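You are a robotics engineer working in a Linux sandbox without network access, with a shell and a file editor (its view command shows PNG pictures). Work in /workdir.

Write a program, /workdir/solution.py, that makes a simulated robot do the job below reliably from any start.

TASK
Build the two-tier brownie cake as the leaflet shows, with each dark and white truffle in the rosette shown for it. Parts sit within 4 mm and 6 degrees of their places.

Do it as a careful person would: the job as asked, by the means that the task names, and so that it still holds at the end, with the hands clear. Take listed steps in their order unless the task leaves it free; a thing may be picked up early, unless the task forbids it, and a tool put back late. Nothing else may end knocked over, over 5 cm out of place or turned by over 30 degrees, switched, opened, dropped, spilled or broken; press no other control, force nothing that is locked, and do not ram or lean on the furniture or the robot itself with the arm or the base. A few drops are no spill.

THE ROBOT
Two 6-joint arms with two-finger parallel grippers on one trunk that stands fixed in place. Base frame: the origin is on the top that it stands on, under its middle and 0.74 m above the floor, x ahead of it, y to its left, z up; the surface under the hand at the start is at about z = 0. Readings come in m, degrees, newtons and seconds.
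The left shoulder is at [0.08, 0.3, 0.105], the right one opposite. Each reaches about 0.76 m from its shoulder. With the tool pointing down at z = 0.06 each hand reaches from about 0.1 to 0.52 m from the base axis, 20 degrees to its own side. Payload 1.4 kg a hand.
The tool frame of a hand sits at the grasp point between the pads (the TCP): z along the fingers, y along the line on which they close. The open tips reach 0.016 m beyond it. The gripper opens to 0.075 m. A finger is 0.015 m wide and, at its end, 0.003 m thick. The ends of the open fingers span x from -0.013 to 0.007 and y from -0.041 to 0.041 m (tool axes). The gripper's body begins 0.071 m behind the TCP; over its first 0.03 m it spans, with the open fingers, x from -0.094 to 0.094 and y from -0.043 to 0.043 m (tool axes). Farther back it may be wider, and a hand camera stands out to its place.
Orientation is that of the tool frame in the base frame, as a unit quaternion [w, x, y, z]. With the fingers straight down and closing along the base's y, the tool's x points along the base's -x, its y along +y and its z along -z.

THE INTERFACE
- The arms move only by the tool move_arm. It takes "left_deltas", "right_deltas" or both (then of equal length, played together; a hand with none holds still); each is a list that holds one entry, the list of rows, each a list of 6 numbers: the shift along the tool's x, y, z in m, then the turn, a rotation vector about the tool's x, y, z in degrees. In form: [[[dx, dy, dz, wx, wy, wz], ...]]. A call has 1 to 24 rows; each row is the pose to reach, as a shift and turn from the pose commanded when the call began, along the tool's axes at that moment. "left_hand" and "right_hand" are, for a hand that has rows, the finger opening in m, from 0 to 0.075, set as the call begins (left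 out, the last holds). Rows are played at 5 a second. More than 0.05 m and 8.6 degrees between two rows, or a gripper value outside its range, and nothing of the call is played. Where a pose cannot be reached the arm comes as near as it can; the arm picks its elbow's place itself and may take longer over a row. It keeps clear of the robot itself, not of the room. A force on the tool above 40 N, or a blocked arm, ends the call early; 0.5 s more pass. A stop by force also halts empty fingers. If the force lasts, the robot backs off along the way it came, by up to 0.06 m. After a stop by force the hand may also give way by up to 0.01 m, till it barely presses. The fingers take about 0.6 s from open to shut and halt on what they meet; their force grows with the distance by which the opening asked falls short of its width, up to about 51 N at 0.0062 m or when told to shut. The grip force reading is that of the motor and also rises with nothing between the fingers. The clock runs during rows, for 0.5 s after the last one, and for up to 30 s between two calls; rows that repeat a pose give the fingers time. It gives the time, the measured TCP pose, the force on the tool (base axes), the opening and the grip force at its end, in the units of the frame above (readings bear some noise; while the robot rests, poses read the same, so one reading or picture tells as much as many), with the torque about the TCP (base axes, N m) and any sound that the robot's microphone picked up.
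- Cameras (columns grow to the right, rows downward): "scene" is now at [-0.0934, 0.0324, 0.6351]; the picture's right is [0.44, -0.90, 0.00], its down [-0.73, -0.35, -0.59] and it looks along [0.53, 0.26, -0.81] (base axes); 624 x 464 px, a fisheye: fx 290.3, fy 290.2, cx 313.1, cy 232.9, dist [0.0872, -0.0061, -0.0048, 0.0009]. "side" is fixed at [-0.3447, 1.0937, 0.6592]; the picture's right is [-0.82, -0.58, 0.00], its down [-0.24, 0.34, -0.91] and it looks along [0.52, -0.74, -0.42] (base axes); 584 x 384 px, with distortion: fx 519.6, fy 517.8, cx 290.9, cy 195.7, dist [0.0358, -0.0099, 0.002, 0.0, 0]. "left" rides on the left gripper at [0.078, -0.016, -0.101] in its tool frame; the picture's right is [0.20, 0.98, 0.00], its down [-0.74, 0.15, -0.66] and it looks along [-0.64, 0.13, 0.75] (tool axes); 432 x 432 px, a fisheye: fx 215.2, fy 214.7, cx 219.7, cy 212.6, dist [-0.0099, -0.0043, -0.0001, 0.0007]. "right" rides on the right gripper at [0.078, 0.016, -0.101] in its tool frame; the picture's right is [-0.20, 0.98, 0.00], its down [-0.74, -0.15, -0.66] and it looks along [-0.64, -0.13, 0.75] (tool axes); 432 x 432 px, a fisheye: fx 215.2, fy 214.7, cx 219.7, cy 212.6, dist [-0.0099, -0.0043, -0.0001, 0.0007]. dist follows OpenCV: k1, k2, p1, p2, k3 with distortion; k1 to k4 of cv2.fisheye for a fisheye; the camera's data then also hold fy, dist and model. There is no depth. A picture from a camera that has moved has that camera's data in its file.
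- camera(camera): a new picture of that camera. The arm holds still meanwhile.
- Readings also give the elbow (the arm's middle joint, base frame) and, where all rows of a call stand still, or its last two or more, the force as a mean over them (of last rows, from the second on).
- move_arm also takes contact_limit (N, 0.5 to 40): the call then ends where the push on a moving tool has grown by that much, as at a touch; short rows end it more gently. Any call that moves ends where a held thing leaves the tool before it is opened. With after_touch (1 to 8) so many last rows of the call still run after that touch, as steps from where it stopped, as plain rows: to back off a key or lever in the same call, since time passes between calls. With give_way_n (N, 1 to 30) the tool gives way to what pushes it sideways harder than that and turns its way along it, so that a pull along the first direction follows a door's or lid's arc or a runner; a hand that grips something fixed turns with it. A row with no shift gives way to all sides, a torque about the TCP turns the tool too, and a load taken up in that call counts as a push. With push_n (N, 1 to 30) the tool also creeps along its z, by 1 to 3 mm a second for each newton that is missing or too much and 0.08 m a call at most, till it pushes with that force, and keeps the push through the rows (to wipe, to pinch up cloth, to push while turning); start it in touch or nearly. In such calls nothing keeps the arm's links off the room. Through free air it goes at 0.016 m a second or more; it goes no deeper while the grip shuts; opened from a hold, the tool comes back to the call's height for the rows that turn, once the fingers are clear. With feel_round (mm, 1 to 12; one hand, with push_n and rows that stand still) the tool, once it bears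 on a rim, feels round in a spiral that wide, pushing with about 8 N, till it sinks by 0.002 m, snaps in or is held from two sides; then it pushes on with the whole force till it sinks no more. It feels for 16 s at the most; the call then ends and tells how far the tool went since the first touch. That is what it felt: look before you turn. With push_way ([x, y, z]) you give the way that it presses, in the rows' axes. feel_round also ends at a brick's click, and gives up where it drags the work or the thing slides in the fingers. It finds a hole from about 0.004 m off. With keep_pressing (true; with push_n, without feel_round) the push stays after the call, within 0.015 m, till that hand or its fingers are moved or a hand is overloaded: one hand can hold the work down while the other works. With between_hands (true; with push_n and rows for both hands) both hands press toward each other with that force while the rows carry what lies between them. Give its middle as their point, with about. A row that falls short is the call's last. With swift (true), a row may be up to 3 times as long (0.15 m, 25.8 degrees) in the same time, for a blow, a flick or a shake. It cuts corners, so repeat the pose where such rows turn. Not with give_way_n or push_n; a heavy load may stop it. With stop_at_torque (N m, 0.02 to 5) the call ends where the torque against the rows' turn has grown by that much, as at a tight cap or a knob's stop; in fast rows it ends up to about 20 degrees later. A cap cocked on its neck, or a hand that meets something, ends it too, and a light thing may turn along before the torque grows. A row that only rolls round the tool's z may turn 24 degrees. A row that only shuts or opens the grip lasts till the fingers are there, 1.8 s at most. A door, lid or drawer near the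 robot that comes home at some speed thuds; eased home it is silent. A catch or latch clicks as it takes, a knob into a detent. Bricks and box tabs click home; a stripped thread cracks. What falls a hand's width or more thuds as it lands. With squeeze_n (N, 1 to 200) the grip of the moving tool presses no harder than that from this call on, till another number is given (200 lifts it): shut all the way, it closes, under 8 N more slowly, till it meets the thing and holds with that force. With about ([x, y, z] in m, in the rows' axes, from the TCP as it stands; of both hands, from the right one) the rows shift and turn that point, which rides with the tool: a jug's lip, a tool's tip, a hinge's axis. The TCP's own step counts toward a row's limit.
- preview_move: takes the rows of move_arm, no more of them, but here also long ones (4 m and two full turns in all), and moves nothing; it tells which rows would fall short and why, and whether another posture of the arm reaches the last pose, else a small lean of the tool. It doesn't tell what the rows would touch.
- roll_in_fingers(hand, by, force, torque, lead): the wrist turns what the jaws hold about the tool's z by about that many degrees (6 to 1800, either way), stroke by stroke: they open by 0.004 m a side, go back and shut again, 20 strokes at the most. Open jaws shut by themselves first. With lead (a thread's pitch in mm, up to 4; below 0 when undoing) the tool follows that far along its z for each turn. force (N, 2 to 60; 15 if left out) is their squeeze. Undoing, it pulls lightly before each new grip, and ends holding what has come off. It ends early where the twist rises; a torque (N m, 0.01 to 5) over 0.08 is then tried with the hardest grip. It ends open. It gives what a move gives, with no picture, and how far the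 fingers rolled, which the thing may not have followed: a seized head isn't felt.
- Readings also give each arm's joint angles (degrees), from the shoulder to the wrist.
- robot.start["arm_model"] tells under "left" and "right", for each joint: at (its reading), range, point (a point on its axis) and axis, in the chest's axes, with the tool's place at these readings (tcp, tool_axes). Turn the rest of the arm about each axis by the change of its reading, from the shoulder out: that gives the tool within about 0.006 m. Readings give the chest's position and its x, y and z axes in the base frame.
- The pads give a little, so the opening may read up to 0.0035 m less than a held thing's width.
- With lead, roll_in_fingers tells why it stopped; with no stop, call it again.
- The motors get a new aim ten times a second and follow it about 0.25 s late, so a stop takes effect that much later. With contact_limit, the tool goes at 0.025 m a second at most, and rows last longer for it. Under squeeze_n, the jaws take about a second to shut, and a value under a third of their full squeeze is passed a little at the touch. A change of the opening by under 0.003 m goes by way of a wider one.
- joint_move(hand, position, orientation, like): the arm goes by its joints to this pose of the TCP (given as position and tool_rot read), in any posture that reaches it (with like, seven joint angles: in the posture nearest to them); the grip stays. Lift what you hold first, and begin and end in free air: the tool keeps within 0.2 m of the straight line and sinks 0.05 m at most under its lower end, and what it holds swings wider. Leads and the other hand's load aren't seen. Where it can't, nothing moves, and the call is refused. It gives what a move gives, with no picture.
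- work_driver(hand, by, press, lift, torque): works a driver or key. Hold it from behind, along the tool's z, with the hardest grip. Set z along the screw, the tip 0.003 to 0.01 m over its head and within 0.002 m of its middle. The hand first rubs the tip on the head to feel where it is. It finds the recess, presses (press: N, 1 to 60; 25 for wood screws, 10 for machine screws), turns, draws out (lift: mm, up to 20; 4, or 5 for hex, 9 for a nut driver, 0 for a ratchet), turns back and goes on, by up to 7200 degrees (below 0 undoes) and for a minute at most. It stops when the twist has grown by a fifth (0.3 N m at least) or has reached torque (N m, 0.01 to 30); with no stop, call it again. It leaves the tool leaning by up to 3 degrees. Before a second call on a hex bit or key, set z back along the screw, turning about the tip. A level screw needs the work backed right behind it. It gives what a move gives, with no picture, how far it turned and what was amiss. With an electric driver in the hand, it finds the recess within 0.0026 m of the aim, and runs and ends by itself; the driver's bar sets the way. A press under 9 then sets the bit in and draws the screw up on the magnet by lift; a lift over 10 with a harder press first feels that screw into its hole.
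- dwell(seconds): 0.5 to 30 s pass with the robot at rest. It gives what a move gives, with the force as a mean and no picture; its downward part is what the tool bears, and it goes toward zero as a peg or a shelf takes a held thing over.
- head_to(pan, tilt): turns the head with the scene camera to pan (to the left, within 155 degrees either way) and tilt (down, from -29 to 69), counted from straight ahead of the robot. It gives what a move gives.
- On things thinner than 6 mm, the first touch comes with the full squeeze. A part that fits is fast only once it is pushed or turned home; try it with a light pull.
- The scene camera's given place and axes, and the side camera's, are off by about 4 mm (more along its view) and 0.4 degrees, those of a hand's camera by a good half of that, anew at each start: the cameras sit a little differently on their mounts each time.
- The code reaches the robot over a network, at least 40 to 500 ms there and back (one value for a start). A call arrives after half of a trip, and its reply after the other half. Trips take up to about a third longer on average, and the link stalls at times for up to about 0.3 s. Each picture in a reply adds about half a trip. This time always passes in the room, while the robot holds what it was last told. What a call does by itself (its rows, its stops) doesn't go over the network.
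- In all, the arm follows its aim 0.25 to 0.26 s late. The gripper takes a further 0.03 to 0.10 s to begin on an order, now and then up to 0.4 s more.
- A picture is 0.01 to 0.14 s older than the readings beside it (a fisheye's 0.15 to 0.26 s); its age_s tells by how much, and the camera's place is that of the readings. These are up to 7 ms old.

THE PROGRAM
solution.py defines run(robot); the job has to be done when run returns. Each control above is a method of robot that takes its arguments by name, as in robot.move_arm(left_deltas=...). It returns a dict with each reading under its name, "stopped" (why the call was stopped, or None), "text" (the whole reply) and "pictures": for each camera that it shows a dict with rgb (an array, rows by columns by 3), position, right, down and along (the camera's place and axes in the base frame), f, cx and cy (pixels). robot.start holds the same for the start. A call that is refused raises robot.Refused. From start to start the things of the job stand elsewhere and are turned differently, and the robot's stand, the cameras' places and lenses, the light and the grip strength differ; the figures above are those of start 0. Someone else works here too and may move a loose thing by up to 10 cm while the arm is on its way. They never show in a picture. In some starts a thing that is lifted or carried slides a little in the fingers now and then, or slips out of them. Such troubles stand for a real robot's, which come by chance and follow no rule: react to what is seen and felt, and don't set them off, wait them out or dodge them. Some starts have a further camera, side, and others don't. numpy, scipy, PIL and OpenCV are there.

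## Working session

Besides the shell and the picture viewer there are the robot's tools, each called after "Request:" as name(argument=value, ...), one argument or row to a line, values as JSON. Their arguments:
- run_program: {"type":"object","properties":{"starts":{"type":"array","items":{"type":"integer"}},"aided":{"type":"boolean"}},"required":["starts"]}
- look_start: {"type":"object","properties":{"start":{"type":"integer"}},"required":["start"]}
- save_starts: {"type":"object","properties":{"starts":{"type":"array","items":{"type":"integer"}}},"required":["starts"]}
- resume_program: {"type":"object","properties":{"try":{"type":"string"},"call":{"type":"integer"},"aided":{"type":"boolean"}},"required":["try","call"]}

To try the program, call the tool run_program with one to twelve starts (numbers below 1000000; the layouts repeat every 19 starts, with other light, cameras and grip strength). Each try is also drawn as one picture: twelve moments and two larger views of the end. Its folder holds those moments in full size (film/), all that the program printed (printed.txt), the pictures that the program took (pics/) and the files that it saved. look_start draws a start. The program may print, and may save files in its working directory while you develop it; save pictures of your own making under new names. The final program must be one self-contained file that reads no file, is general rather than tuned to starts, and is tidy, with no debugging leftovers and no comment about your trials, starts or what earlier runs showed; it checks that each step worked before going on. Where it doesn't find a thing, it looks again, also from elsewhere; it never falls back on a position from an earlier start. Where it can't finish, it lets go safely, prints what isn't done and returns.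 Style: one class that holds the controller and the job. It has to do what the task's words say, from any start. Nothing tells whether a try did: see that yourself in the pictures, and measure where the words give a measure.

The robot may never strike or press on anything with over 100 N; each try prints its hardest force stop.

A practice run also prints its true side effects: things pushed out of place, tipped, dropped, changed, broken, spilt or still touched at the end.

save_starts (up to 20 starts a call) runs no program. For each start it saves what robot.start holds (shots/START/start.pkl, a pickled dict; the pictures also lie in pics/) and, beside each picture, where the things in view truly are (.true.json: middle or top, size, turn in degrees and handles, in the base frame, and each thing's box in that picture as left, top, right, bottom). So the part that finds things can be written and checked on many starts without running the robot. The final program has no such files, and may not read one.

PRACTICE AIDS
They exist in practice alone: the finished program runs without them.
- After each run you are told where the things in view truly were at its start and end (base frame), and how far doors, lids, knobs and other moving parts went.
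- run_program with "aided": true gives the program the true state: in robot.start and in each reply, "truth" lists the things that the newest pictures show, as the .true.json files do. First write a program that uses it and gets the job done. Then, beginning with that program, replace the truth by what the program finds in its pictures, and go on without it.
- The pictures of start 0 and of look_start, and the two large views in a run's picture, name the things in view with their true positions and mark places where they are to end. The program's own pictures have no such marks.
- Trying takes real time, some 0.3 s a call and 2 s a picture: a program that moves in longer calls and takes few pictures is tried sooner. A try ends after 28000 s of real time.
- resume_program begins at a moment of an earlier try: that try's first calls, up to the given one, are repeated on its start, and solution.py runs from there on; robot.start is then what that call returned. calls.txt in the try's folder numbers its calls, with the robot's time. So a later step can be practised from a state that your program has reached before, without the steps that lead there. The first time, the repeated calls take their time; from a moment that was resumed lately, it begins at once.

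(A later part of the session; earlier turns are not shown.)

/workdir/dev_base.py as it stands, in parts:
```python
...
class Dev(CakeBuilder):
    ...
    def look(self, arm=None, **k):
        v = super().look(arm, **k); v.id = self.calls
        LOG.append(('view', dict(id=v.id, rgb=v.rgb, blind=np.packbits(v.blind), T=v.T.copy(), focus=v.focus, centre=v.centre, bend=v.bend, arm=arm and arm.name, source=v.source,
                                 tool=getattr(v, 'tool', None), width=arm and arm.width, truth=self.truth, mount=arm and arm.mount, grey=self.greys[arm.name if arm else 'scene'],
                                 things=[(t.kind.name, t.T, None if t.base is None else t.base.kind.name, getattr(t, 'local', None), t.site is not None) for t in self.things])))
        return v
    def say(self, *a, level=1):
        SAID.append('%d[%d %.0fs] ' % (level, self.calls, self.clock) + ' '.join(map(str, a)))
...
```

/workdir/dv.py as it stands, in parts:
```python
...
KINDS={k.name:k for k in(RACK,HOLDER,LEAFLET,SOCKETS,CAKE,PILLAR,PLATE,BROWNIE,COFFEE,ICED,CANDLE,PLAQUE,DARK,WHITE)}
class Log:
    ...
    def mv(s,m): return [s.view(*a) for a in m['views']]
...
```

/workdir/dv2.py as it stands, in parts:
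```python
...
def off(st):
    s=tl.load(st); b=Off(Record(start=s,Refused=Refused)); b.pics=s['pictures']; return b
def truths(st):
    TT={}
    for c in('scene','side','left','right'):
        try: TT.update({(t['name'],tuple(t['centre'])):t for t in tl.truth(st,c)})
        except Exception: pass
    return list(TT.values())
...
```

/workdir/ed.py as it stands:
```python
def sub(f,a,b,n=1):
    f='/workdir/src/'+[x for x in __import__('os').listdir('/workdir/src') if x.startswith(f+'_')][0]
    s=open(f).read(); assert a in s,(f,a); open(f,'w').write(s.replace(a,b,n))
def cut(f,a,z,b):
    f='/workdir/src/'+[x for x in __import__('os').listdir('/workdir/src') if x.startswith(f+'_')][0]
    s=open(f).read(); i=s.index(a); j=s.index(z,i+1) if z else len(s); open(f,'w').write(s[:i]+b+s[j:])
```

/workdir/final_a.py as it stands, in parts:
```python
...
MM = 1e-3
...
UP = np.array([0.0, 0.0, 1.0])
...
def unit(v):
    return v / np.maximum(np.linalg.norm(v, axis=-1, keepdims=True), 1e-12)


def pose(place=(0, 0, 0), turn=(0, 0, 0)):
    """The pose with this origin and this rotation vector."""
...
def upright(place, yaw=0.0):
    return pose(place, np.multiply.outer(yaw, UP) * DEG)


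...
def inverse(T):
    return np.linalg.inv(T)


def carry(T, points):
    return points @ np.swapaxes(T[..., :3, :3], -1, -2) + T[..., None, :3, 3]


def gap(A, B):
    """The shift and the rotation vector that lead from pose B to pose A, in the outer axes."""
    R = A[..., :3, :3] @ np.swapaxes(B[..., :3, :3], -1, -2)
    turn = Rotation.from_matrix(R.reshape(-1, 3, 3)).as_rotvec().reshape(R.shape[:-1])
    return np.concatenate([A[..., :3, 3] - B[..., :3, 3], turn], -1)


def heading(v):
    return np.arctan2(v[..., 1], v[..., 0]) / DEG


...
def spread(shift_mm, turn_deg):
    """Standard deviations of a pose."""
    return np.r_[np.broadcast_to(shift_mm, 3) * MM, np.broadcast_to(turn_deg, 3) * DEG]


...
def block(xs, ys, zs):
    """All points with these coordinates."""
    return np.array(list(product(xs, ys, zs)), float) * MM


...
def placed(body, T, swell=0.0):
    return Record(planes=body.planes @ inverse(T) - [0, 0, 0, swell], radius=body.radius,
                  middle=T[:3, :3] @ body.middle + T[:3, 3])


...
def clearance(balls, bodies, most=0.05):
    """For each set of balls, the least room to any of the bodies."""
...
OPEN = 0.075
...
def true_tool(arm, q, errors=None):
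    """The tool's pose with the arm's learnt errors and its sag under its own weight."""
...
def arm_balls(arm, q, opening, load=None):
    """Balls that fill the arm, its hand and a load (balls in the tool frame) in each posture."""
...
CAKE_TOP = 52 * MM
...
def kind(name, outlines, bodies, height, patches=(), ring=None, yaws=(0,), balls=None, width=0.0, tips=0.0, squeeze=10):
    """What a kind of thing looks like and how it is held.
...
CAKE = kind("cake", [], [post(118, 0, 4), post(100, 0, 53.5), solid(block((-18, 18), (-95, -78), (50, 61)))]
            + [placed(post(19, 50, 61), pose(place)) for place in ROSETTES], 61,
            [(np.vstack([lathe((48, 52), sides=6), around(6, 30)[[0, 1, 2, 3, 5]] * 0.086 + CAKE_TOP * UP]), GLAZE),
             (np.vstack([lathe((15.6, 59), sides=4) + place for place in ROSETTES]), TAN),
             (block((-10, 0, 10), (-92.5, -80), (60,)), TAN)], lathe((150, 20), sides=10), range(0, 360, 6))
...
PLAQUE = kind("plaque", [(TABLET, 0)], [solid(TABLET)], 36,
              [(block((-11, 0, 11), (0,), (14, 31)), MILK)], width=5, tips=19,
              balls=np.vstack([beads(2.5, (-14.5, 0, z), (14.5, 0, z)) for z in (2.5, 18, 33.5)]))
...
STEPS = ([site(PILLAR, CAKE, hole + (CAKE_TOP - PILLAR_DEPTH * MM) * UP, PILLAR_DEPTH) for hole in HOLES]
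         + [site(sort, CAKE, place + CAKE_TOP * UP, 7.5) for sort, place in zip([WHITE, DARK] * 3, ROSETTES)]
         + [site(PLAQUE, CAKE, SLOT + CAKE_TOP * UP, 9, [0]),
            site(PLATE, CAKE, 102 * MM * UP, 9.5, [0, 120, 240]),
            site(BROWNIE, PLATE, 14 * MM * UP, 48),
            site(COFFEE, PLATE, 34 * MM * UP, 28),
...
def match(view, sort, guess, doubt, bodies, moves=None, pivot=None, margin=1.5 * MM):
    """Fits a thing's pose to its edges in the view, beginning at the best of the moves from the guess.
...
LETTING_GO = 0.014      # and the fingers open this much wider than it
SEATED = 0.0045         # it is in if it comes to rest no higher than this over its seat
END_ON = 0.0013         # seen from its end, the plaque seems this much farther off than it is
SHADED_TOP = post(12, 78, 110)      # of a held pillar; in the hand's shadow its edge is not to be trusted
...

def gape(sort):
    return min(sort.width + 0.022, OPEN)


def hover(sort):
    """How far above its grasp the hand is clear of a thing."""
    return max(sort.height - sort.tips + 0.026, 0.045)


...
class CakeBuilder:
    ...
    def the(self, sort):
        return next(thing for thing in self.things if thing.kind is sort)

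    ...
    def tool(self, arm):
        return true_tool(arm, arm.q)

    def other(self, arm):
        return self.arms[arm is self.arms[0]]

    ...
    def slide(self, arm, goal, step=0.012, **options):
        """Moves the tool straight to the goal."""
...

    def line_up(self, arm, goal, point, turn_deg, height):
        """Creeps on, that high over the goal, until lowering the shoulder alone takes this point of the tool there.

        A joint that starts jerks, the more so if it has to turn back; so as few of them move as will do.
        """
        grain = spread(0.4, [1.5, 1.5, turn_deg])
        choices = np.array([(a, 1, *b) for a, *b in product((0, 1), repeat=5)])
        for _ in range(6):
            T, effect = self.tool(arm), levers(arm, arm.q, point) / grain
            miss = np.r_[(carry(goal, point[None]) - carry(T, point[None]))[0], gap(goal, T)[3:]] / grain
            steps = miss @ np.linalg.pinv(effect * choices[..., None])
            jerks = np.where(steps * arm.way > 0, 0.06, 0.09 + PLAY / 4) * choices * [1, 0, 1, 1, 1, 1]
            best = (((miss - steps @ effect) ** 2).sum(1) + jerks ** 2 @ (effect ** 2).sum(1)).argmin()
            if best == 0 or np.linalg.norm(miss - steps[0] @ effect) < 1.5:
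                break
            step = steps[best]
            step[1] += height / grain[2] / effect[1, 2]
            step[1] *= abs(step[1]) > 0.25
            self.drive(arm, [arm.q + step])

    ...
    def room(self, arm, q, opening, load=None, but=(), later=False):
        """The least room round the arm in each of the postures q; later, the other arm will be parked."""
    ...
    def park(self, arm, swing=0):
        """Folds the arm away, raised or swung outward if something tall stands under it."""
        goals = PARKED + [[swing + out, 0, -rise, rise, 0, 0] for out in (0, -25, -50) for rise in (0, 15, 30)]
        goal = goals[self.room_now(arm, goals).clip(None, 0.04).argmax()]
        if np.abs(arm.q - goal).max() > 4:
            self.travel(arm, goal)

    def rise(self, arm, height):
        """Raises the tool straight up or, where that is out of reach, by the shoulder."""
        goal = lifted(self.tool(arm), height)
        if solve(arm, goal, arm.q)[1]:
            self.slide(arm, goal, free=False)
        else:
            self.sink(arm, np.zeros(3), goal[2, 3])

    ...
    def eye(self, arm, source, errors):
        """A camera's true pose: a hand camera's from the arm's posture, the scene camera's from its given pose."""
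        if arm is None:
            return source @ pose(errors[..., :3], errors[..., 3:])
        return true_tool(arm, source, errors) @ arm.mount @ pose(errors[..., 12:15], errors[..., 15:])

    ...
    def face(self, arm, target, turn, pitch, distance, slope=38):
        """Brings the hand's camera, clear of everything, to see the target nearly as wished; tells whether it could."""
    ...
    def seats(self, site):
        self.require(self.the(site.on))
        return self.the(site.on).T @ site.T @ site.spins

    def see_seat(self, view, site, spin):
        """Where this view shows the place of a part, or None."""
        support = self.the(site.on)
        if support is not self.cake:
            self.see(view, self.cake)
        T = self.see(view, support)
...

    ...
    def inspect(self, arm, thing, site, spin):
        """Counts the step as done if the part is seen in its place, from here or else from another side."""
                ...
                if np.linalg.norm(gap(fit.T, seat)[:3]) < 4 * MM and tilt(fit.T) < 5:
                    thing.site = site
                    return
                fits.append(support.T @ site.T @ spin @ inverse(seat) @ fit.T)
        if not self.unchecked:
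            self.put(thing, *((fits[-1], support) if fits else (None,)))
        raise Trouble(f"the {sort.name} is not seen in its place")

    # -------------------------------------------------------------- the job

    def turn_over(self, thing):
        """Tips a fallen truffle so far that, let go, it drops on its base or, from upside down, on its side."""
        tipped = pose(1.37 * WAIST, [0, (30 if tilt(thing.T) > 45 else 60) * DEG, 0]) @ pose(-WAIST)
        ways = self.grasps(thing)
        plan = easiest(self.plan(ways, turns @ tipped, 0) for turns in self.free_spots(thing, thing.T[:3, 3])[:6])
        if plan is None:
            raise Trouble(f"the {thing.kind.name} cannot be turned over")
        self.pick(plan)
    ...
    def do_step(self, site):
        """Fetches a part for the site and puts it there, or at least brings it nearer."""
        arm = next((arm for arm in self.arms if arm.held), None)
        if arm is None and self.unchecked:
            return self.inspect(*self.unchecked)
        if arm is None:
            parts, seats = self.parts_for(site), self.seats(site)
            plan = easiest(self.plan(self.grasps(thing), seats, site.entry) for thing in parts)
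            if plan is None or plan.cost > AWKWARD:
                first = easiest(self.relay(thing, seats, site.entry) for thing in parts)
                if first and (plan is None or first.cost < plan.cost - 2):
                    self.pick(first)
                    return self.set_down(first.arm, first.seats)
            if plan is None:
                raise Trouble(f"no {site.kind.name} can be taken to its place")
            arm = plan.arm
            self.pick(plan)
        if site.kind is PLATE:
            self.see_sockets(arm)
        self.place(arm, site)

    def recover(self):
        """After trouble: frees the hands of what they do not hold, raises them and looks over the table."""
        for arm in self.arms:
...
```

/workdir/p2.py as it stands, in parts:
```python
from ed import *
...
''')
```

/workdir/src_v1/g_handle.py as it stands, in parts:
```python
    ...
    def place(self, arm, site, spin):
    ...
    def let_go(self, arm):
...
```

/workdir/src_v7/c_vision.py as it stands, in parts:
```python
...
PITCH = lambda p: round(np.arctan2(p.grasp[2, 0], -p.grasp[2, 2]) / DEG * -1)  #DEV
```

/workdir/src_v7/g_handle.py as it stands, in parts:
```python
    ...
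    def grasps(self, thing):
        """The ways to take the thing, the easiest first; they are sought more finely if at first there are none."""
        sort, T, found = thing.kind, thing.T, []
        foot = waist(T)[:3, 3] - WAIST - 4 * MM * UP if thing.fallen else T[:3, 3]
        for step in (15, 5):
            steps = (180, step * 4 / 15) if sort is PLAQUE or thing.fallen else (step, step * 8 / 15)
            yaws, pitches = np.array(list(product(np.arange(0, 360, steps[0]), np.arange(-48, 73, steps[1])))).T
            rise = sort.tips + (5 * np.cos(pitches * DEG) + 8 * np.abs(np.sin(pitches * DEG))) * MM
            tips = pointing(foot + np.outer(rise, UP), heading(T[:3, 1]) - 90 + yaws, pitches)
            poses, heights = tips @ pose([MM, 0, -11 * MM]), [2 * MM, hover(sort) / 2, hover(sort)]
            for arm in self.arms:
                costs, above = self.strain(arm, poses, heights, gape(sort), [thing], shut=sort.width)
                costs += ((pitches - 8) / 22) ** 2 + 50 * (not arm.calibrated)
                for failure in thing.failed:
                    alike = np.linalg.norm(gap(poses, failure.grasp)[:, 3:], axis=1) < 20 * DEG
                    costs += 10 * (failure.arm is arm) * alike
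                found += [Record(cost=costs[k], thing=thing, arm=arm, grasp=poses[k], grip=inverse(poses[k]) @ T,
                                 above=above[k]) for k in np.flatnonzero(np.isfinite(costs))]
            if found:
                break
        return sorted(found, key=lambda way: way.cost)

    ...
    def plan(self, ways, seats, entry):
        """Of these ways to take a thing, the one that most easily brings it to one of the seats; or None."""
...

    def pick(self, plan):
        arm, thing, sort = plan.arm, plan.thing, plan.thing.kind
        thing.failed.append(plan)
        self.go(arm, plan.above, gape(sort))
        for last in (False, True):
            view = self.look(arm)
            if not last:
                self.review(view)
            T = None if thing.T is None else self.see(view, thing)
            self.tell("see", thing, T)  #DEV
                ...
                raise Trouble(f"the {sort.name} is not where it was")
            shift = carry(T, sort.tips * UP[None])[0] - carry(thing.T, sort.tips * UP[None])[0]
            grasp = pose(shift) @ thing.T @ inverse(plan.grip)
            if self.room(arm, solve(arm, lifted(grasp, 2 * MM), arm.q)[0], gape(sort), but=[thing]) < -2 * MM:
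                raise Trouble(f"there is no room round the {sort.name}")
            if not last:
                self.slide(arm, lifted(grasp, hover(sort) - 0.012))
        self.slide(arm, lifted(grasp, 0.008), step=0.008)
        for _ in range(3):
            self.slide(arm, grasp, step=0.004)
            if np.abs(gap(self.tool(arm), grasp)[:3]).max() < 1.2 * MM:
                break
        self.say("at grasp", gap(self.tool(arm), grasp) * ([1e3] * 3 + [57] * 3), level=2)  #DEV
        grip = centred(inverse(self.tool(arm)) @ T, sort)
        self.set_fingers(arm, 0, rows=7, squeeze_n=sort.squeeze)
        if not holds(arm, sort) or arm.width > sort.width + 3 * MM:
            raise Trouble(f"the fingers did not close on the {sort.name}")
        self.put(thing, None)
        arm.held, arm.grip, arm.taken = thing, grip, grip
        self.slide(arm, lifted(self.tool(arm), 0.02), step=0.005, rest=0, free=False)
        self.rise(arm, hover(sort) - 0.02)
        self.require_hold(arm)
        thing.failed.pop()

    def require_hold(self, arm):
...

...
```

```bash
cd /workdir && grep -l "86.4\|plaque" t5[5-9].py t6[01].py p2.py 2>/dev/null; cat t61.py | head -30; cat t60.py | head -30; cat runs/028_start127/pics/$(ls runs/028_start127/pics | grep json | tail -1)
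cat > t70.py <<'EOF'
from dv2 import *
b=off(135); TT=truths(135); c=[t for t in TT if 'glazed' in t['name']][0]; C=upright(np.array(c['centre'])*[1,1,0],c['yaw']); print(C[:3,3])
body=[placed(x,C) for x in CAKE.bodies]
def drive(arm,path,**k):
    P=np.vstack([arm.q,path]); B=arm_balls(arm,P,OPEN); print(arm.name,'clearance mm',(clearance(B,body,.3)*1e3).round()[::2],'tcp',true_tool(arm,P)[[0,-1],:3,3].round(3)); arm.q=P[-1]
b.drive=drive
for a in b.arms: b.park(a)
EOF
python t70.py
```

```text
t56.py
t57.py
t58.py
t59.py
from dv2 import *
import time
np.set_printoptions(linewidth=220,suppress=True,precision=2)
RESTS=np.concatenate([pose(turn=[[0,0,0],[0,np.pi,0]]),upright([0,0,.7*MM],np.arange(0.,360,30))@pose(turn=[0,np.pi/2,0])])@pose(-11.2*MM*UP)
def rests(v,sort,T,bodies):
    c=carry(T,11.2*MM*UP[None])[0]*[1,1,0]+11.2*MM*UP; out=[]
    for R in RESTS:
        G=pose(c)@R; f=match(v,sort,G,spread([4,4,1],[.6,.6,12]),bodies,level_moves(v,G,.006),pose(c)); out.append(f)
    s=np.array([f.score for f in out]); k=2+s[2:].argmax(); return np.array([s[0],s[1],s[k]]),heading(out[k].T[:3,2]),out[0].share
if __name__=='__main__':
  for st,i in((112,220),(112,112),(117,141),(117,236),(117,170)):
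    L=Log(24,st); 
    for j,d in L.views.items():
      for t in d['truth'] if d['arm'] else []:
        if 'truffle' in t['name'] and t['tilt']>3 and np.linalg.norm(d['T'][:3,3]-t['centre'])<.26 and i in(220,141):
            v=L.view(j); k=KINDS[t['name']]; T=pose(np.array(t['centre'])*[1,1,0]); T=match(v,k,T,spread([8,8,1],.3),[],level_moves(v,T,.014)).T
            print(st,j,t['name'],t['tilt'],t['yaw'],'d%.2f'%np.linalg.norm(d['T'][:3,3]-t['centre']),*rests(v,k,T,[]))
  R=[]; t0=time.time()
  for run,st in [(23,s) for s in range(112,124)]+[(21,s) for s in range(101,110)]:
    L=Log(run,st); seen=set()
    for m in L.matches:
        i=m['views'][0][0]
        if 'truffle' in m['kind'] and m['pivot'] is None and L.views[i]['arm'] and abs(m['T'][2,3])<.01 and m['score']>.5 and np.linalg.norm(L.views[i]['tool'][:2,3]-m['T'][:2,3])<.015 and (i,m['kind']) not in seen and not L.calls[i-1]['arms'][L.views[i]['arm']=='right']['held']:
            seen.add((i,m['kind'])); s,_,h=rests(L.mv(m)[0],KINDS[m['kind']],m['T'],m['bodies']); R.append(np.r_[st,i,m['kind'][0]=='w',s,h])
  R=np.array(R); print(len(R),time.time()-t0); d=R[:,4:6].max(1)-R[:,3]; print(R[np.argsort(-d)[:14]]); print(np.percentile(R[:,3],[0,5,50]),np.percentile(d,[50,90]))
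from dv2 import *
np.set_printoptions(linewidth=220,suppress=True,precision=1)
ims=[]
for st in (112,117,122):
    L=Log(24,st); tr=L.views[max(L.views)]['truth']; T=[t for t in tr if 'truffle' in t['name']]
    print(st,[(t['name'][0],t['tilt'],t['foot_top_z']) for t in T])
    for t in T:
        if t['tilt']>3:
            best=None
            for i,d in L.views.items():
                if d['arm'] and any(x['name']==t['name'] and np.linalg.norm(np.subtract(x['centre'],t['centre']))<.002 and x['tilt']>3 for x in d['truth']):
                    k=np.linalg.norm(d['T'][:3,3]-t['centre'])
                    if best is None or k<best[0]: best=k,i
            if best: ims.append(over(L.view(best[1]),DARK,pose(np.array(t['centre'])*[1,1,0]),size=250,dots=False,pad=2.2,text='%d %d tilt %d d%.2f'%(st,best[1],t['tilt'],best[0])))
save('m',grid(ims,min(6,len(ims))))
{"position": [0.2128, 0.1979, 0.2906], "right": [0.3526, 0.926, -0.1345], "down": [0.1665, 0.0794, 0.9829], "along": [0.9209, -0.369, -0.1261], "f": 215.2, "cx": 219.7, "cy": 212.6, "fy": 214.7, "dist": [-0.0099, -0.0043, -0.0001, 0.0007], "model": "fisheye", "age_s": 0.172}[0.286 0.344 0.   ]
left clearance mm [31. 32. 37. 43. 51. 56. 56. 56. 56. 56. 56. 56. 56. 56. 56. 56. 56.] tcp [[0.396 0.295 0.109]
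 [0.288 0.349 0.181]]
right clearance mm [300. 300. 300. 300. 300. 300. 300. 300. 300. 300. 300. 300. 300. 300. 300. 300. 300.] tcp [[ 0.396 -0.294  0.117]
 [ 0.288 -0.348  0.182]]
```

```bash
cd /workdir && cat t56.py | head -40; head -20 t57.py
```

```text
from dv2 import *
np.set_printoptions(linewidth=220,suppress=True,precision=1)
ims=[]
for st in range(112,124):
    L=Log(23,st); m=[m for m in L.matches if m['kind']=='plaque'][-1]; v=L.mv(m)[0]
    print(st,v.name,'cam in plaque frame',carry(inverse(m['T']),v.T[None,:3,3])[0]*1e3)
    if st in (112,113,118,121): ims.append(over(v,PLAQUE,m['T'],m['bodies'],400,text=str(st),pad=1.9,gamma=.7))
# top views of the empty slot, rectified
for st in (112,113,118,121):
    L=Log(23,st); best=None
    for m in L.matches:
        if m['kind']=='cake' and m['views'][0][0]<100 and L.views[m['views'][0][0]]['arm'] and m['score']>.7:
            v=L.mv(m)[0]; c=carry(inverse(m['T']),v.T[None,:3,3])[0]-SLOT-CAKE_TOP*UP; k=np.linalg.norm(c)/unit(c)[2]**2
            if visible(v,carry(m['T'],SLOT+block((-30,30),(-15,15),(58,))),[]).all() and (best is None or k<best[0]): best=k,v,m,c
    _,v,m,c=best; g=np.stack(np.meshgrid(np.linspace(-30,30,400),np.linspace(30,-30,400),[60]),-1)[:,:,0]*MM+SLOT
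    im=(255*(sample(v.rgb.astype('f4'),project(v,carry(m['T'],g.reshape(-1,3)))).clip(0,255)/255)**.7).astype('u1').reshape(400,400,3).copy()
    for x in (-17,0,17): cv2.line(im,(int(200+x*400/60),0),(int(200+x*400/60),400),(0,255,0),1)
    cv2.line(im,(0,200),(400,200),(0,255,0),1); cv2.putText(im,str((c*1e3).round()),(2,12),0,.45,(255,255,0),1); ims.append(im)
save('m',grid(ims,4))
from dv2 import *
np.set_printoptions(linewidth=220,suppress=True,precision=1)
ims=[]
for st in (112,113,118,121):
    L=Log(23,st); M=[m for m in L.matches if m['kind']=='plaque' and m['pivot'] is not None]; m=M[-2]; v=L.mv(m)[0]
    ims.append(over(v,PLAQUE,m['T'],m['bodies'],400,text=str(st),pad=1.3,gamma=.7))
for st in (112,113,118,121):
    L=Log(23,st); M=[m for m in L.matches if m['kind']=='plaque' and m['pivot'] is not None]; i=M[0]['views'][0][0]
    m=[m for m in L.matches if m['kind']=='candle holder' and m['views'][0][0]<i and m['score']>.7][-1]; v=L.mv(m)[0]
    ims.append(over(v,PLAQUE,m['T']@STORED[-1][2],[],400,text=str(st),pad=1.3,gamma=.7))
save('m',grid(ims,4))
```

```bash
cd /workdir && cat > t71.py <<'EOF'
from dv2 import *
import re
np.set_printoptions(linewidth=220,suppress=True,precision=1)
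site=STEPS[9]
def along(v,C,bodies,dz=.2):
    S=C@site.T; moves=S@pose(np.outer(np.arange(-6,6.1,.5),[MM,0,0]))@inverse(S)
    f=match(v,PLAQUE,S,spread([4,.7,dz],[3,.5,2]),bodies,moves,S)
    eye=unit(carry(inverse(S),v.T[None,:3,3])[0])
    return (inverse(S)@f.T)[:3,3]*1e3,f.score,f.share,eye
runs=[(21,s) for s in range(101,110)]+[(23,s) for s in range(112,124)]+[(26,106),(27,106),(27,111)]
for r,st in runs[int(sys.argv[1])::2]:
    L=Log(r,st); i0=[int(x) for x in re.findall(r'\[(\d+) \d+s\] CHECK plaque',open(L.dir+'/said.txt').read())][-1]; out=[]
    for i,d in L.views.items():
        C=[m for m in L.matches if m['views'][0][0]==i and m['kind']=='cake' and m['score']>.6]
        if i<i0 or not d['arm'] or not C: continue
        m=C[-1]; v=L.mv(m)[0]
        if np.linalg.norm(v.T[:3,3]-m['T'][:3,3])>.33: continue
        bodies=[placed(b,T) for n,T,*_ in d['things'] if T is not None and n!='plaque' for b in KINDS[n].bodies]
        for a in L.calls[i-1]['arms']:
            if a['held']: bodies+=[placed(b,a['tool']@a['grip']) for b in KINDS[a['held']].bodies]
        x,s,h,e=along(v,m['T'],bodies)
        if i==i0: first=(x,s,h,e)
        elif s>.7 and h>.4 and abs(e[0])<.45: out.append(x[0])
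    print(r,st,'end-on',first[0],'s%.2f h%.2f'%first[1:3],'eye',first[3],'| face-on',np.array(out),'diff %.1f'%(first[0][0]-np.median(out)) if out else '')
EOF
(OMP_NUM_THREADS=1 python t71.py 0 >o1.txt 2>&1 & OMP_NUM_THREADS=1 python t71.py 1 > o2.txt 2>&1; wait); sort o1.txt o2.txt
```

```text
21 101 end-on [ 2.2 -0.  -0. ] s0.87 h0.59 eye [ 0.7 -0.1  0.8] | face-on [3.9 4.1 3.8 4.2 4.3 4.5 3.  0.9 2.4] diff -1.7
21 102 end-on [ 1.5 -0.1 -0. ] s0.91 h0.60 eye [ 0.8 -0.1  0.6] | face-on [1.2 0.9 4.1 4.6 5.1 3.7 4.6 1.7 4.6 4.6 4.1] diff -2.7
21 103 end-on [ 1.5  0.2 -0. ] s0.89 h0.60 eye [ 0.7 -0.1  0.7] | face-on [ 1.1  0.8  3.7  3.5  3.7 -1.3  3.6  4. ] diff -2.0
21 104 end-on [-0.1 -0.1  0. ] s0.72 h0.60 eye [ 0.6 -0.1  0.8] | face-on [ 2.5  2.5 -2.7 -0.5  1.2  1.3  1.   1.   1.2] diff -1.3
21 105 end-on [ 1.2 -0.  -0. ] s0.84 h0.60 eye [ 0.7 -0.1  0.7] | face-on [3.2 3.3 3.2 4.4 3.2 3.6 4.2 3.8 3.7 4.6] diff -2.5
21 106 end-on [ 1.   0.3 -0. ] s0.87 h0.60 eye [ 0.7 -0.1  0.7] | face-on [2.9 2.2 3.2 3.1 2.7 2.7 2.5 2.7] diff -1.7
21 107 end-on [ 2.2  0.1 -0. ] s0.84 h0.61 eye [ 0.7 -0.1  0.7] | face-on [4.2 1.4 3.8 4.4 4.2 4.3 4.3 3.8 4.  4.1 4.  4.6] diff -1.9
21 108 end-on [ 2.9 -0.2 -0. ] s0.92 h0.65 eye [ 0.7 -0.1  0.8] | face-on [1.4 2.9 4.6 3.3 3.9 2.8] diff -0.2
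21 109 end-on [ 1.6 -0.1 -0. ] s0.78 h0.60 eye [ 0.7 -0.1  0.7] | face-on [3.4 3.  3.2 3.2 3.3 3.8 3.2 3.  3.1 3.4 3.6 3.7] diff -1.7
23 112 end-on [-0.8 -0.3  0. ] s0.87 h0.59 eye [0.6 0.1 0.8] | face-on [-0.4 -1.1] diff -0.0
23 113 end-on [ 1.4 -0.2 -0. ] s0.87 h0.59 eye [ 0.7 -0.1  0.7] | face-on [3.7 3.3 3.3 1.7 2.2 2.  1.7 2.2] diff -0.8
23 114 end-on [0.4 0.3 0. ] s0.87 h0.58 eye [ 0.7 -0.1  0.7] | face-on [2.4 2.8 2.6 2.4 2.9 3.1] diff -2.3
23 115 end-on [ 0.9 -0.4 -0. ] s0.85 h0.60 eye [ 0.7 -0.1  0.7] | face-on [2.4 3.3 2.6 2.4 3.  2.4 2.  2.6 1.  2.2 3.3 2.4] diff -1.5
23 116 end-on [ 0.5 -0.2  0. ] s0.74 h0.59 eye [0.5 0.1 0.9] | face-on [0.2 0.2 0.7 0.3 0.3 0.4 0.3 0.4 0.3 0.1] diff 0.2
23 117 end-on [ 0.1 -0.2 -0. ] s0.97 h0.61 eye [ 0.7 -0.1  0.7] | face-on [1.3 2.6 1.6 2.1 2.1] diff -2.0
23 118 end-on [ 1.  -0.3 -0. ] s0.87 h0.60 eye [ 0.6 -0.1  0.8] | face-on [3.3 3.1 3.1 3.4 3.5 4.  3.6 3.6 3. ] diff -2.4
23 119 end-on [-0.5 -0.5  0. ] s0.85 h0.59 eye [0.5 0.1 0.9] | face-on [ 0.7 -0.3 -0.3] diff -0.2
23 120 end-on [-0.3 -0.  -0. ] s0.89 h0.60 eye [ 0.6 -0.1  0.8] | face-on [1.6 1.5 1.9 1.9 2.6 1.7 0.5 0.9 0.1 0.3 0.4] diff -1.7
23 121 end-on [-0.1  0.5  0. ] s0.93 h0.61 eye [ 0.8 -0.1  0.6] | face-on [-0.7  3.5  3.3  3.2  3.4  2.4  3.4  3.6  3.5  3.7] diff -3.5
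23 122 end-on [0.6 0.2 0. ] s0.79 h0.59 eye [ 0.7 -0.1  0.7] | face-on [ 1.6  0.2  1.7  1.7  1.6  0.1 -0.2  1.6  1.6  2.2] diff -1.0
23 123 end-on [ 2.3  0.2 -0. ] s0.73 h0.48 eye [ 0.5 -0.1  0.9] | face-on [ 3.8  4.   3.  -1.2  2.4  0.1  2.2  2.1  0.4  2.2  2.2  0.3] diff 0.1
26 106 end-on [-6.8  0.5  0.1] s0.95 h0.63 eye [ 0.8 -0.1  0.5] | face-on [-3.  -3.2 -2.7 -2.8 -2.9 -2.6 -2.5 -2.4 -2.7 -2.9 -2.7] diff -4.0
27 106 end-on [-1.3 -0.1 -0. ] s0.87 h0.60 eye [ 0.7 -0.1  0.7] | face-on [0.6 0.7 0.4 0.8 1.1 1.5 1.1 0.9 1.4 0.6 0.8 0.5] diff -2.1
27 111 end-on [-0.4 -0.1 -0. ] s0.88 h0.61 eye [ 0.6 -0.1  0.8] | face-on [1.7 1.8 2.3 0.6 0.8 0.7 0.6 0.5 0.3 0.5] diff -1.1
```

```bash
cd /workdir && cat > p1.py <<'EOF'
from ed import *
sub('d','''def gape(sort):
    return min(sort.width + 0.022, OPEN)''','''def gape(thing):
    """How far the fingers open to go round a thing; on the cake there is less room."""
    return min(thing.kind.width + (LETTING_GO if thing.T[2, 3] > CAKE_TOP / 2 else 0.022), OPEN)''')
sub('g','gape(sort)','gape(thing)',9)
sub('g','''    def pick(self, plan):
''','''    def take_hold(self, plan):
        """Goes to the thing, looking twice on the way, and shuts the fingers on it."""
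''')
sub('g','''        for _ in range(3):
            self.slide(arm, grasp, step=0.004)
            if np.abs(gap(self.tool(arm), grasp)[:3]).max() < 1.2 * MM:
                break
''','''        self.creep(arm, grasp)
''')
sub('g','''        arm.held, arm.grip, arm.taken = thing, grip, grip
''','''        arm.held, arm.grip, arm.taken = thing, grip, grip

    def pick(self, plan):
        arm = plan.arm
        self.take_hold(plan)
''')
sub('g','''        self.rise(arm, hover(sort) - 0.02)
        self.require_hold(arm)
        thing.failed.pop()''','''        self.rise(arm, hover(plan.thing.kind) - 0.02)
        self.require_hold(arm)
        plan.thing.failed.pop()''')
sub('e','''    def line_up(self''','''    def creep(self, arm, goal, **options):
        """Slides to a goal nearby, and again while the tool comes to rest off it."""
        for _ in range(3):
            self.slide(arm, goal, step=0.004, **options)
            if np.abs(gap(self.tool(arm), goal)[:3]).max() < 1.2 * MM:
                break

    def line_up(self''')
sub('h','''    # -------------------------------------------------------------- the job
''','''    def see_along(self, arm, thing):
        """How far the plaque stands along its slot from the middle, as its face shows; 0 where no view does."""
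        found = []
        for each, pitch in product((arm, self.other(arm)), (30, 10)):
            turn = (heading(thing.T[:3, 1]) - heading(thing.T[:3, 3] - each.points[0]) + 90) % 180 - 90
            self.face(each, thing.T[:3, 3] + PLAQUE.height / 2 * UP, turn, pitch, 0.06)
            view = self.look(each)
            seat = self.see_seat(view, thing.site, np.eye(4))
            if seat is not None:
                moves = seat @ pose(block(np.arange(-8, 8.1, 0.5), (0,), (0,))) @ inverse(seat)
                fit = match(view, PLAQUE, seat, spread([4, 1, 1], [3, 0.5, 2]), self.bodies(thing), moves, seat)
                aslant = abs(unit(view.T[:3, 3] - seat[:3, 3]) @ seat[:3, 0])
                self.say("along", each.name, (inverse(seat) @ fit.T)[:3, 3] * 1e3, "s%.2f h%.2f" % (fit.score, fit.share), "eye", (inverse(seat) @ view.T)[:3, 3] * 1e3)  #DEV
                if fit.score > 0.7 and fit.share > 0.4 and aslant < 0.4:
                    found.append((inverse(seat) @ fit.T)[0, 3])
            if len(found) == VIEWS:
                break
        return np.mean(found) if found else 0.0

    def centre_plaque(self, arm, thing):
        """The slot leaves the plaque free along its length; takes hold of it again to slide it to the middle."""
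        site = thing.site
        for _ in range(3):
            off = self.see_along(arm, thing)
            ways = self.grasps(thing) if abs(off) > 1.8 * MM else []
            if not ways:
                return
            self.say("=== SHIFT %.1f" % (off * 1e3), ways[0].arm.name, "pitch", PITCH(ways[0]), "cost %.1f" % ways[0].cost)  #DEV
            arm = ways[0].arm
            self.take_hold(ways[0])
            self.unchecked, seat = (arm, thing, site, np.eye(4)), self.seats(site)[0]
            start = self.tool(arm)  #DEV
            self.creep(arm, pose(1.5 * MM * UP - off * seat[:3, 0]) @ self.tool(arm), free=False)
            self.say("shifted", (self.tool(arm) - start)[:3, 3] @ seat[:3, :3] * 1e3)  #DEV
            self.let_go(arm, seat, self.cake)
            thing.failed.pop()
            self.inspect(*self.unchecked)

    # -------------------------------------------------------------- the job
''')
cut('h','''        arm = next((arm for arm in self.arms if arm.held), None)''','''        if arm is None:
            parts, seats''','''        arm = next((arm for arm in self.arms if arm.held), None)
        if arm is None and self.unchecked:
            return self.inspect(*self.unchecked)
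''')
sub('h','''        self.place(arm, site)
''','''        self.place(arm, site)
        if site.kind is PLAQUE:
            self.centre_plaque(arm, self.the(PLAQUE))
''')
sub('d','END_ON = ','VIEWS = 2\nEND_ON = ')
EOF
python p1.py
cat > x11.py <<'EOF'
VIEWS = 9
del STEPS[10:]
_run = run
def run(robot):
    global END_ON
    END_ON += np.random.default_rng(int(robot.start['pictures']['scene']['rgb'].sum())).choice([-.003, .003, 0])
    print('END_ON', END_ON); _run(robot)
EOF
./mk.sh dev_base.py x11.py; grep -n "gape" src/*.py; sed -n '/def take_hold/,/def require_hold/p' src/g_handle.py | grep -v "#DEV"
```

```text
src/d_grip.py:17:def gape(thing):
src/g_handle.py:38:                costs, above = self.strain(arm, poses, heights, gape(thing), [thing], shut=sort.width)
src/g_handle.py:101:        self.go(arm, plan.above, gape(thing))
src/g_handle.py:115:            if self.room(arm, solve(arm, lifted(grasp, 2 * MM), arm.q)[0], gape(thing), but=[thing]) < -2 * MM:
    def take_hold(self, plan):
        """Goes to the thing, looking twice on the way, and shuts the fingers on it."""
        arm, thing, sort = plan.arm, plan.thing, plan.thing.kind
        thing.failed.append(plan)
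        self.go(arm, plan.above, gape(thing))
        for last in (False, True):
            view = self.look(arm)
            if not last:
                self.review(view)
            T = None if thing.T is None else self.see(view, thing)
            if T is None and thing.T is not None and (thing.base is None or thing.base.kind in FIXTURES):
                self.put(thing.base or thing, None)
                self.review(view)
            if T is None or np.linalg.norm(gap(T, plan.grasp @ plan.grip)[:3]) > 0.025:
                raise Trouble(f"the {sort.name} is not where it was")
            shift = carry(T, sort.tips * UP[None])[0] - carry(thing.T, sort.tips * UP[None])[0]
            grasp = pose(shift) @ thing.T @ inverse(plan.grip)
            if self.room(arm, solve(arm, lifted(grasp, 2 * MM), arm.q)[0], gape(thing), but=[thing]) < -2 * MM:
                raise Trouble(f"there is no room round the {sort.name}")
            if not last:
                self.slide(arm, lifted(grasp, hover(sort) - 0.012))
        self.slide(arm, lifted(grasp, 0.008), step=0.008)
        self.creep(arm, grasp)
        grip = centred(inverse(self.tool(arm)) @ T, sort)
        self.set_fingers(arm, 0, rows=7, squeeze_n=sort.squeeze)
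        if not holds(arm, sort) or arm.width > sort.width + 3 * MM:
            raise Trouble(f"the fingers did not close on the {sort.name}")
        self.put(thing, None)
        arm.held, arm.grip, arm.taken = thing, grip, grip

    def pick(self, plan):
        arm = plan.arm
        self.take_hold(plan)
        self.slide(arm, lifted(self.tool(arm), 0.02), step=0.005, rest=0, free=False)
        self.rise(arm, hover(plan.thing.kind) - 0.02)
        self.require_hold(arm)
        plan.thing.failed.pop()

    def require_hold(self, arm):
```

```bash
cd /workdir && ls && cat mk.sh final.sh && cat x11.py && wc -l src/* && diff -r src src_v7
```

```text
F.pkl
O.pkl
an1.py
an2.py
an3.py
an4.py
base.py
cam.py
chk.py
dev_base.py
dev_fix.py
dev_truth.py
dv.py
dv2.py
e1.py
e2.py
e3.py
ed.py
f1.py
f2.py
f3.py
fake.py
final.sh
final_a.py
kin.py
kin_body.py
mk.sh
o1.txt
o2.txt
p1.py
p2.py
pics
pn0.pkl
pn1.pkl
runs
sd
shots
sol_run23.py
solution.py
src
src_v1
src_v2
src_v3
src_v4
src_v5
src_v6
src_v7
start0
t1.py
t10.py
t11.py
t12.py
t13.py
t14.py
t15.py
t16.py
t17.py
t18.py
t19.py
t2.py
t20.py
t21.py
t22.py
t23.py
t24.py
t25.py
t26.py
t27.py
t28.py
t29.py
t3.py
t30.py
t31.py
t32.py
t33.py
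t34.py
t35.py
t36.py
t37.py
t38.py
t39.py
t4.py
t40.py
t41.py
t42.py
t43.py
t44.py
t45.py
t46.py
t47.py
t48.py
t49.py
t5.py
t50.py
t51.py
t52.py
t53.py
t54.py
t55.py
t56.py
t57.py
t58.py
t59.py
t6.py
t60.py
t61.py
t62.py
t63.py
t64.py
t65.py
t66.py
t67.py
t68.py
t69.py
t7.py
t70.py
t71.py
t8.py
t9.py
tl.py
v
vis0.py
vm.py
x1.py
x10.py
x11.py
x2.py
x3.py
x4.py
x5.py
x6.py
x7.py
x8.py
x9.py
#!/bin/bash
cd /workdir; cat src/[a-z]_*.py "$@" > solution.py; python -c "import ast;ast.parse(open('/workdir/solution.py').read())"
#!/bin/bash
cd /workdir; { cat src/[a-z]_*.py | grep -v '#DEV$'; printf '\n\ndef run(robot):\n    CakeBuilder(robot).build()\n'; } | cat -s | python -c "
import sys,re
s=sys.stdin.read()
s=re.sub(r'\n\n(?=(def |class |# -{20}))','\n\n\n',s)
s=re.sub(r'(# -{20,}[^\n]*\n(?:#[^\n]*\n)*)\n\n','\\\\1\n',s)
s=re.sub(r'(\n    (?:return|raise) [^\n]*\n|\n {8}[^\n]*\n)\n(?=[A-Z_]+(, [A-Z_]+)* = |# [A-Z])','\\\\1\n\n',s)
open('solution.py','w').write(s)"
python -c "import ast;ast.parse(open('/workdir/solution.py').read())"
VIEWS = 9
del STEPS[10:]
_run = run
def run(robot):
    global END_ON
    END_ON += np.random.default_rng(int(robot.start['pictures']['scene']['rgb'].sum())).choice([-.003, .003, 0])
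    print('END_ON', END_ON); _run(robot)
  312 src/a_geom.py
  127 src/b_kinds.py
  274 src/c_vision.py
   46 src/d_grip.py
  291 src/e_motion.py
  218 src/f_look.py
  205 src/g_handle.py
  275 src/h_place.py
 1748 total
diff -r src/d_grip.py src_v7/d_grip.py
7d6
< VIEWS = 2
17,19c16,17
< def gape(thing):
<     """How far the fingers open to go round a thing; on the cake there is less room."""
<     return min(thing.kind.width + (LETTING_GO if thing.T[2, 3] > CAKE_TOP / 2 else 0.022), OPEN)
---
> def gape(sort):
>     return min(sort.width + 0.022, OPEN)
diff -r src/e_motion.py src_v7/e_motion.py
161,167d160
<     def creep(self, arm, goal, **options):
<         """Slides to a goal nearby, and again while the tool comes to rest off it."""
<         for _ in range(3):
<             self.slide(arm, goal, step=0.004, **options)
<             if np.abs(gap(self.tool(arm), goal)[:3]).max() < 1.2 * MM:
<                 break
< 
diff -r src/g_handle.py src_v7/g_handle.py
38c38
<                 costs, above = self.strain(arm, poses, heights, gape(thing), [thing], shut=sort.width)
---
>                 costs, above = self.strain(arm, poses, heights, gape(sort), [thing], shut=sort.width)
97,98c97
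<     def take_hold(self, plan):
<         """Goes to the thing, looking twice on the way, and shuts the fingers on it."""
---
>     def pick(self, plan):
101c100
<         self.go(arm, plan.above, gape(thing))
---
>         self.go(arm, plan.above, gape(sort))
115c114
<             if self.room(arm, solve(arm, lifted(grasp, 2 * MM), arm.q)[0], gape(thing), but=[thing]) < -2 * MM:
---
>             if self.room(arm, solve(arm, lifted(grasp, 2 * MM), arm.q)[0], gape(sort), but=[thing]) < -2 * MM:
120c119,122
<         self.creep(arm, grasp)
---
>         for _ in range(3):
>             self.slide(arm, grasp, step=0.004)
>             if np.abs(gap(self.tool(arm), grasp)[:3]).max() < 1.2 * MM:
>                 break
128,131d129
< 
<     def pick(self, plan):
<         arm = plan.arm
<         self.take_hold(plan)
133c131
<         self.rise(arm, hover(plan.thing.kind) - 0.02)
---
>         self.rise(arm, hover(sort) - 0.02)
135c133
<         plan.thing.failed.pop()
---
>         thing.failed.pop()
diff -r src/h_place.py src_v7/h_place.py
131,168d130
<     def see_along(self, arm, thing):
<         """How far the plaque stands along its slot from the middle, as its face shows; 0 where no view does."""
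<         found = []
<         for each, pitch in product((arm, self.other(arm)), (30, 10)):
<             turn = (heading(thing.T[:3, 1]) - heading(thing.T[:3, 3] - each.points[0]) + 90) % 180 - 90
<             self.face(each, thing.T[:3, 3] + PLAQUE.height / 2 * UP, turn, pitch, 0.06)
<             view = self.look(each)
<             seat = self.see_seat(view, thing.site, np.eye(4))
<             if seat is not None:
<                 moves = seat @ pose(block(np.arange(-8, 8.1, 0.5), (0,), (0,))) @ inverse(seat)
<                 fit = match(view, PLAQUE, seat, spread([4, 1, 1], [3, 0.5, 2]), self.bodies(thing), moves, seat)
<                 aslant = abs(unit(view.T[:3, 3] - seat[:3, 3]) @ seat[:3, 0])
<                 self.say("along", each.name, (inverse(seat) @ fit.T)[:3, 3] * 1e3, "s%.2f h%.2f" % (fit.score, fit.share), "eye", (inverse(seat) @ view.T)[:3, 3] * 1e3)  #DEV
<                 if fit.score > 0.7 and fit.share > 0.4 and aslant < 0.4:
<                     found.append((inverse(seat) @ fit.T)[0, 3])
<             if len(found) == VIEWS:
<                 break
<         return np.mean(found) if found else 0.0
< 
<     def centre_plaque(self, arm, thing):
<         """The slot leaves the plaque free along its length; takes hold of it again to slide it to the middle."""
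<         site = thing.site
<         for _ in range(3):
<             off = self.see_along(arm, thing)
<             ways = self.grasps(thing) if abs(off) > 1.8 * MM else []
<             if not ways:
<                 return
<             self.say("=== SHIFT %.1f" % (off * 1e3), ways[0].arm.name, "pitch", PITCH(ways[0]), "cost %.1f" % ways[0].cost)  #DEV
<             arm = ways[0].arm
<             self.take_hold(ways[0])
<             self.unchecked, seat = (arm, thing, site, np.eye(4)), self.seats(site)[0]
<             start = self.tool(arm)  #DEV
<             self.creep(arm, pose(1.5 * MM * UP - off * seat[:3, 0]) @ self.tool(arm), free=False)
<             self.say("shifted", (self.tool(arm) - start)[:3, 3] @ seat[:3, :3] * 1e3)  #DEV
<             self.let_go(arm, seat, self.cake)
<             thing.failed.pop()
<             self.inspect(*self.unchecked)
< 
222,223d183
<         if site.kind is PLAQUE:
<             self.centre_plaque(arm, self.the(PLAQUE))
```

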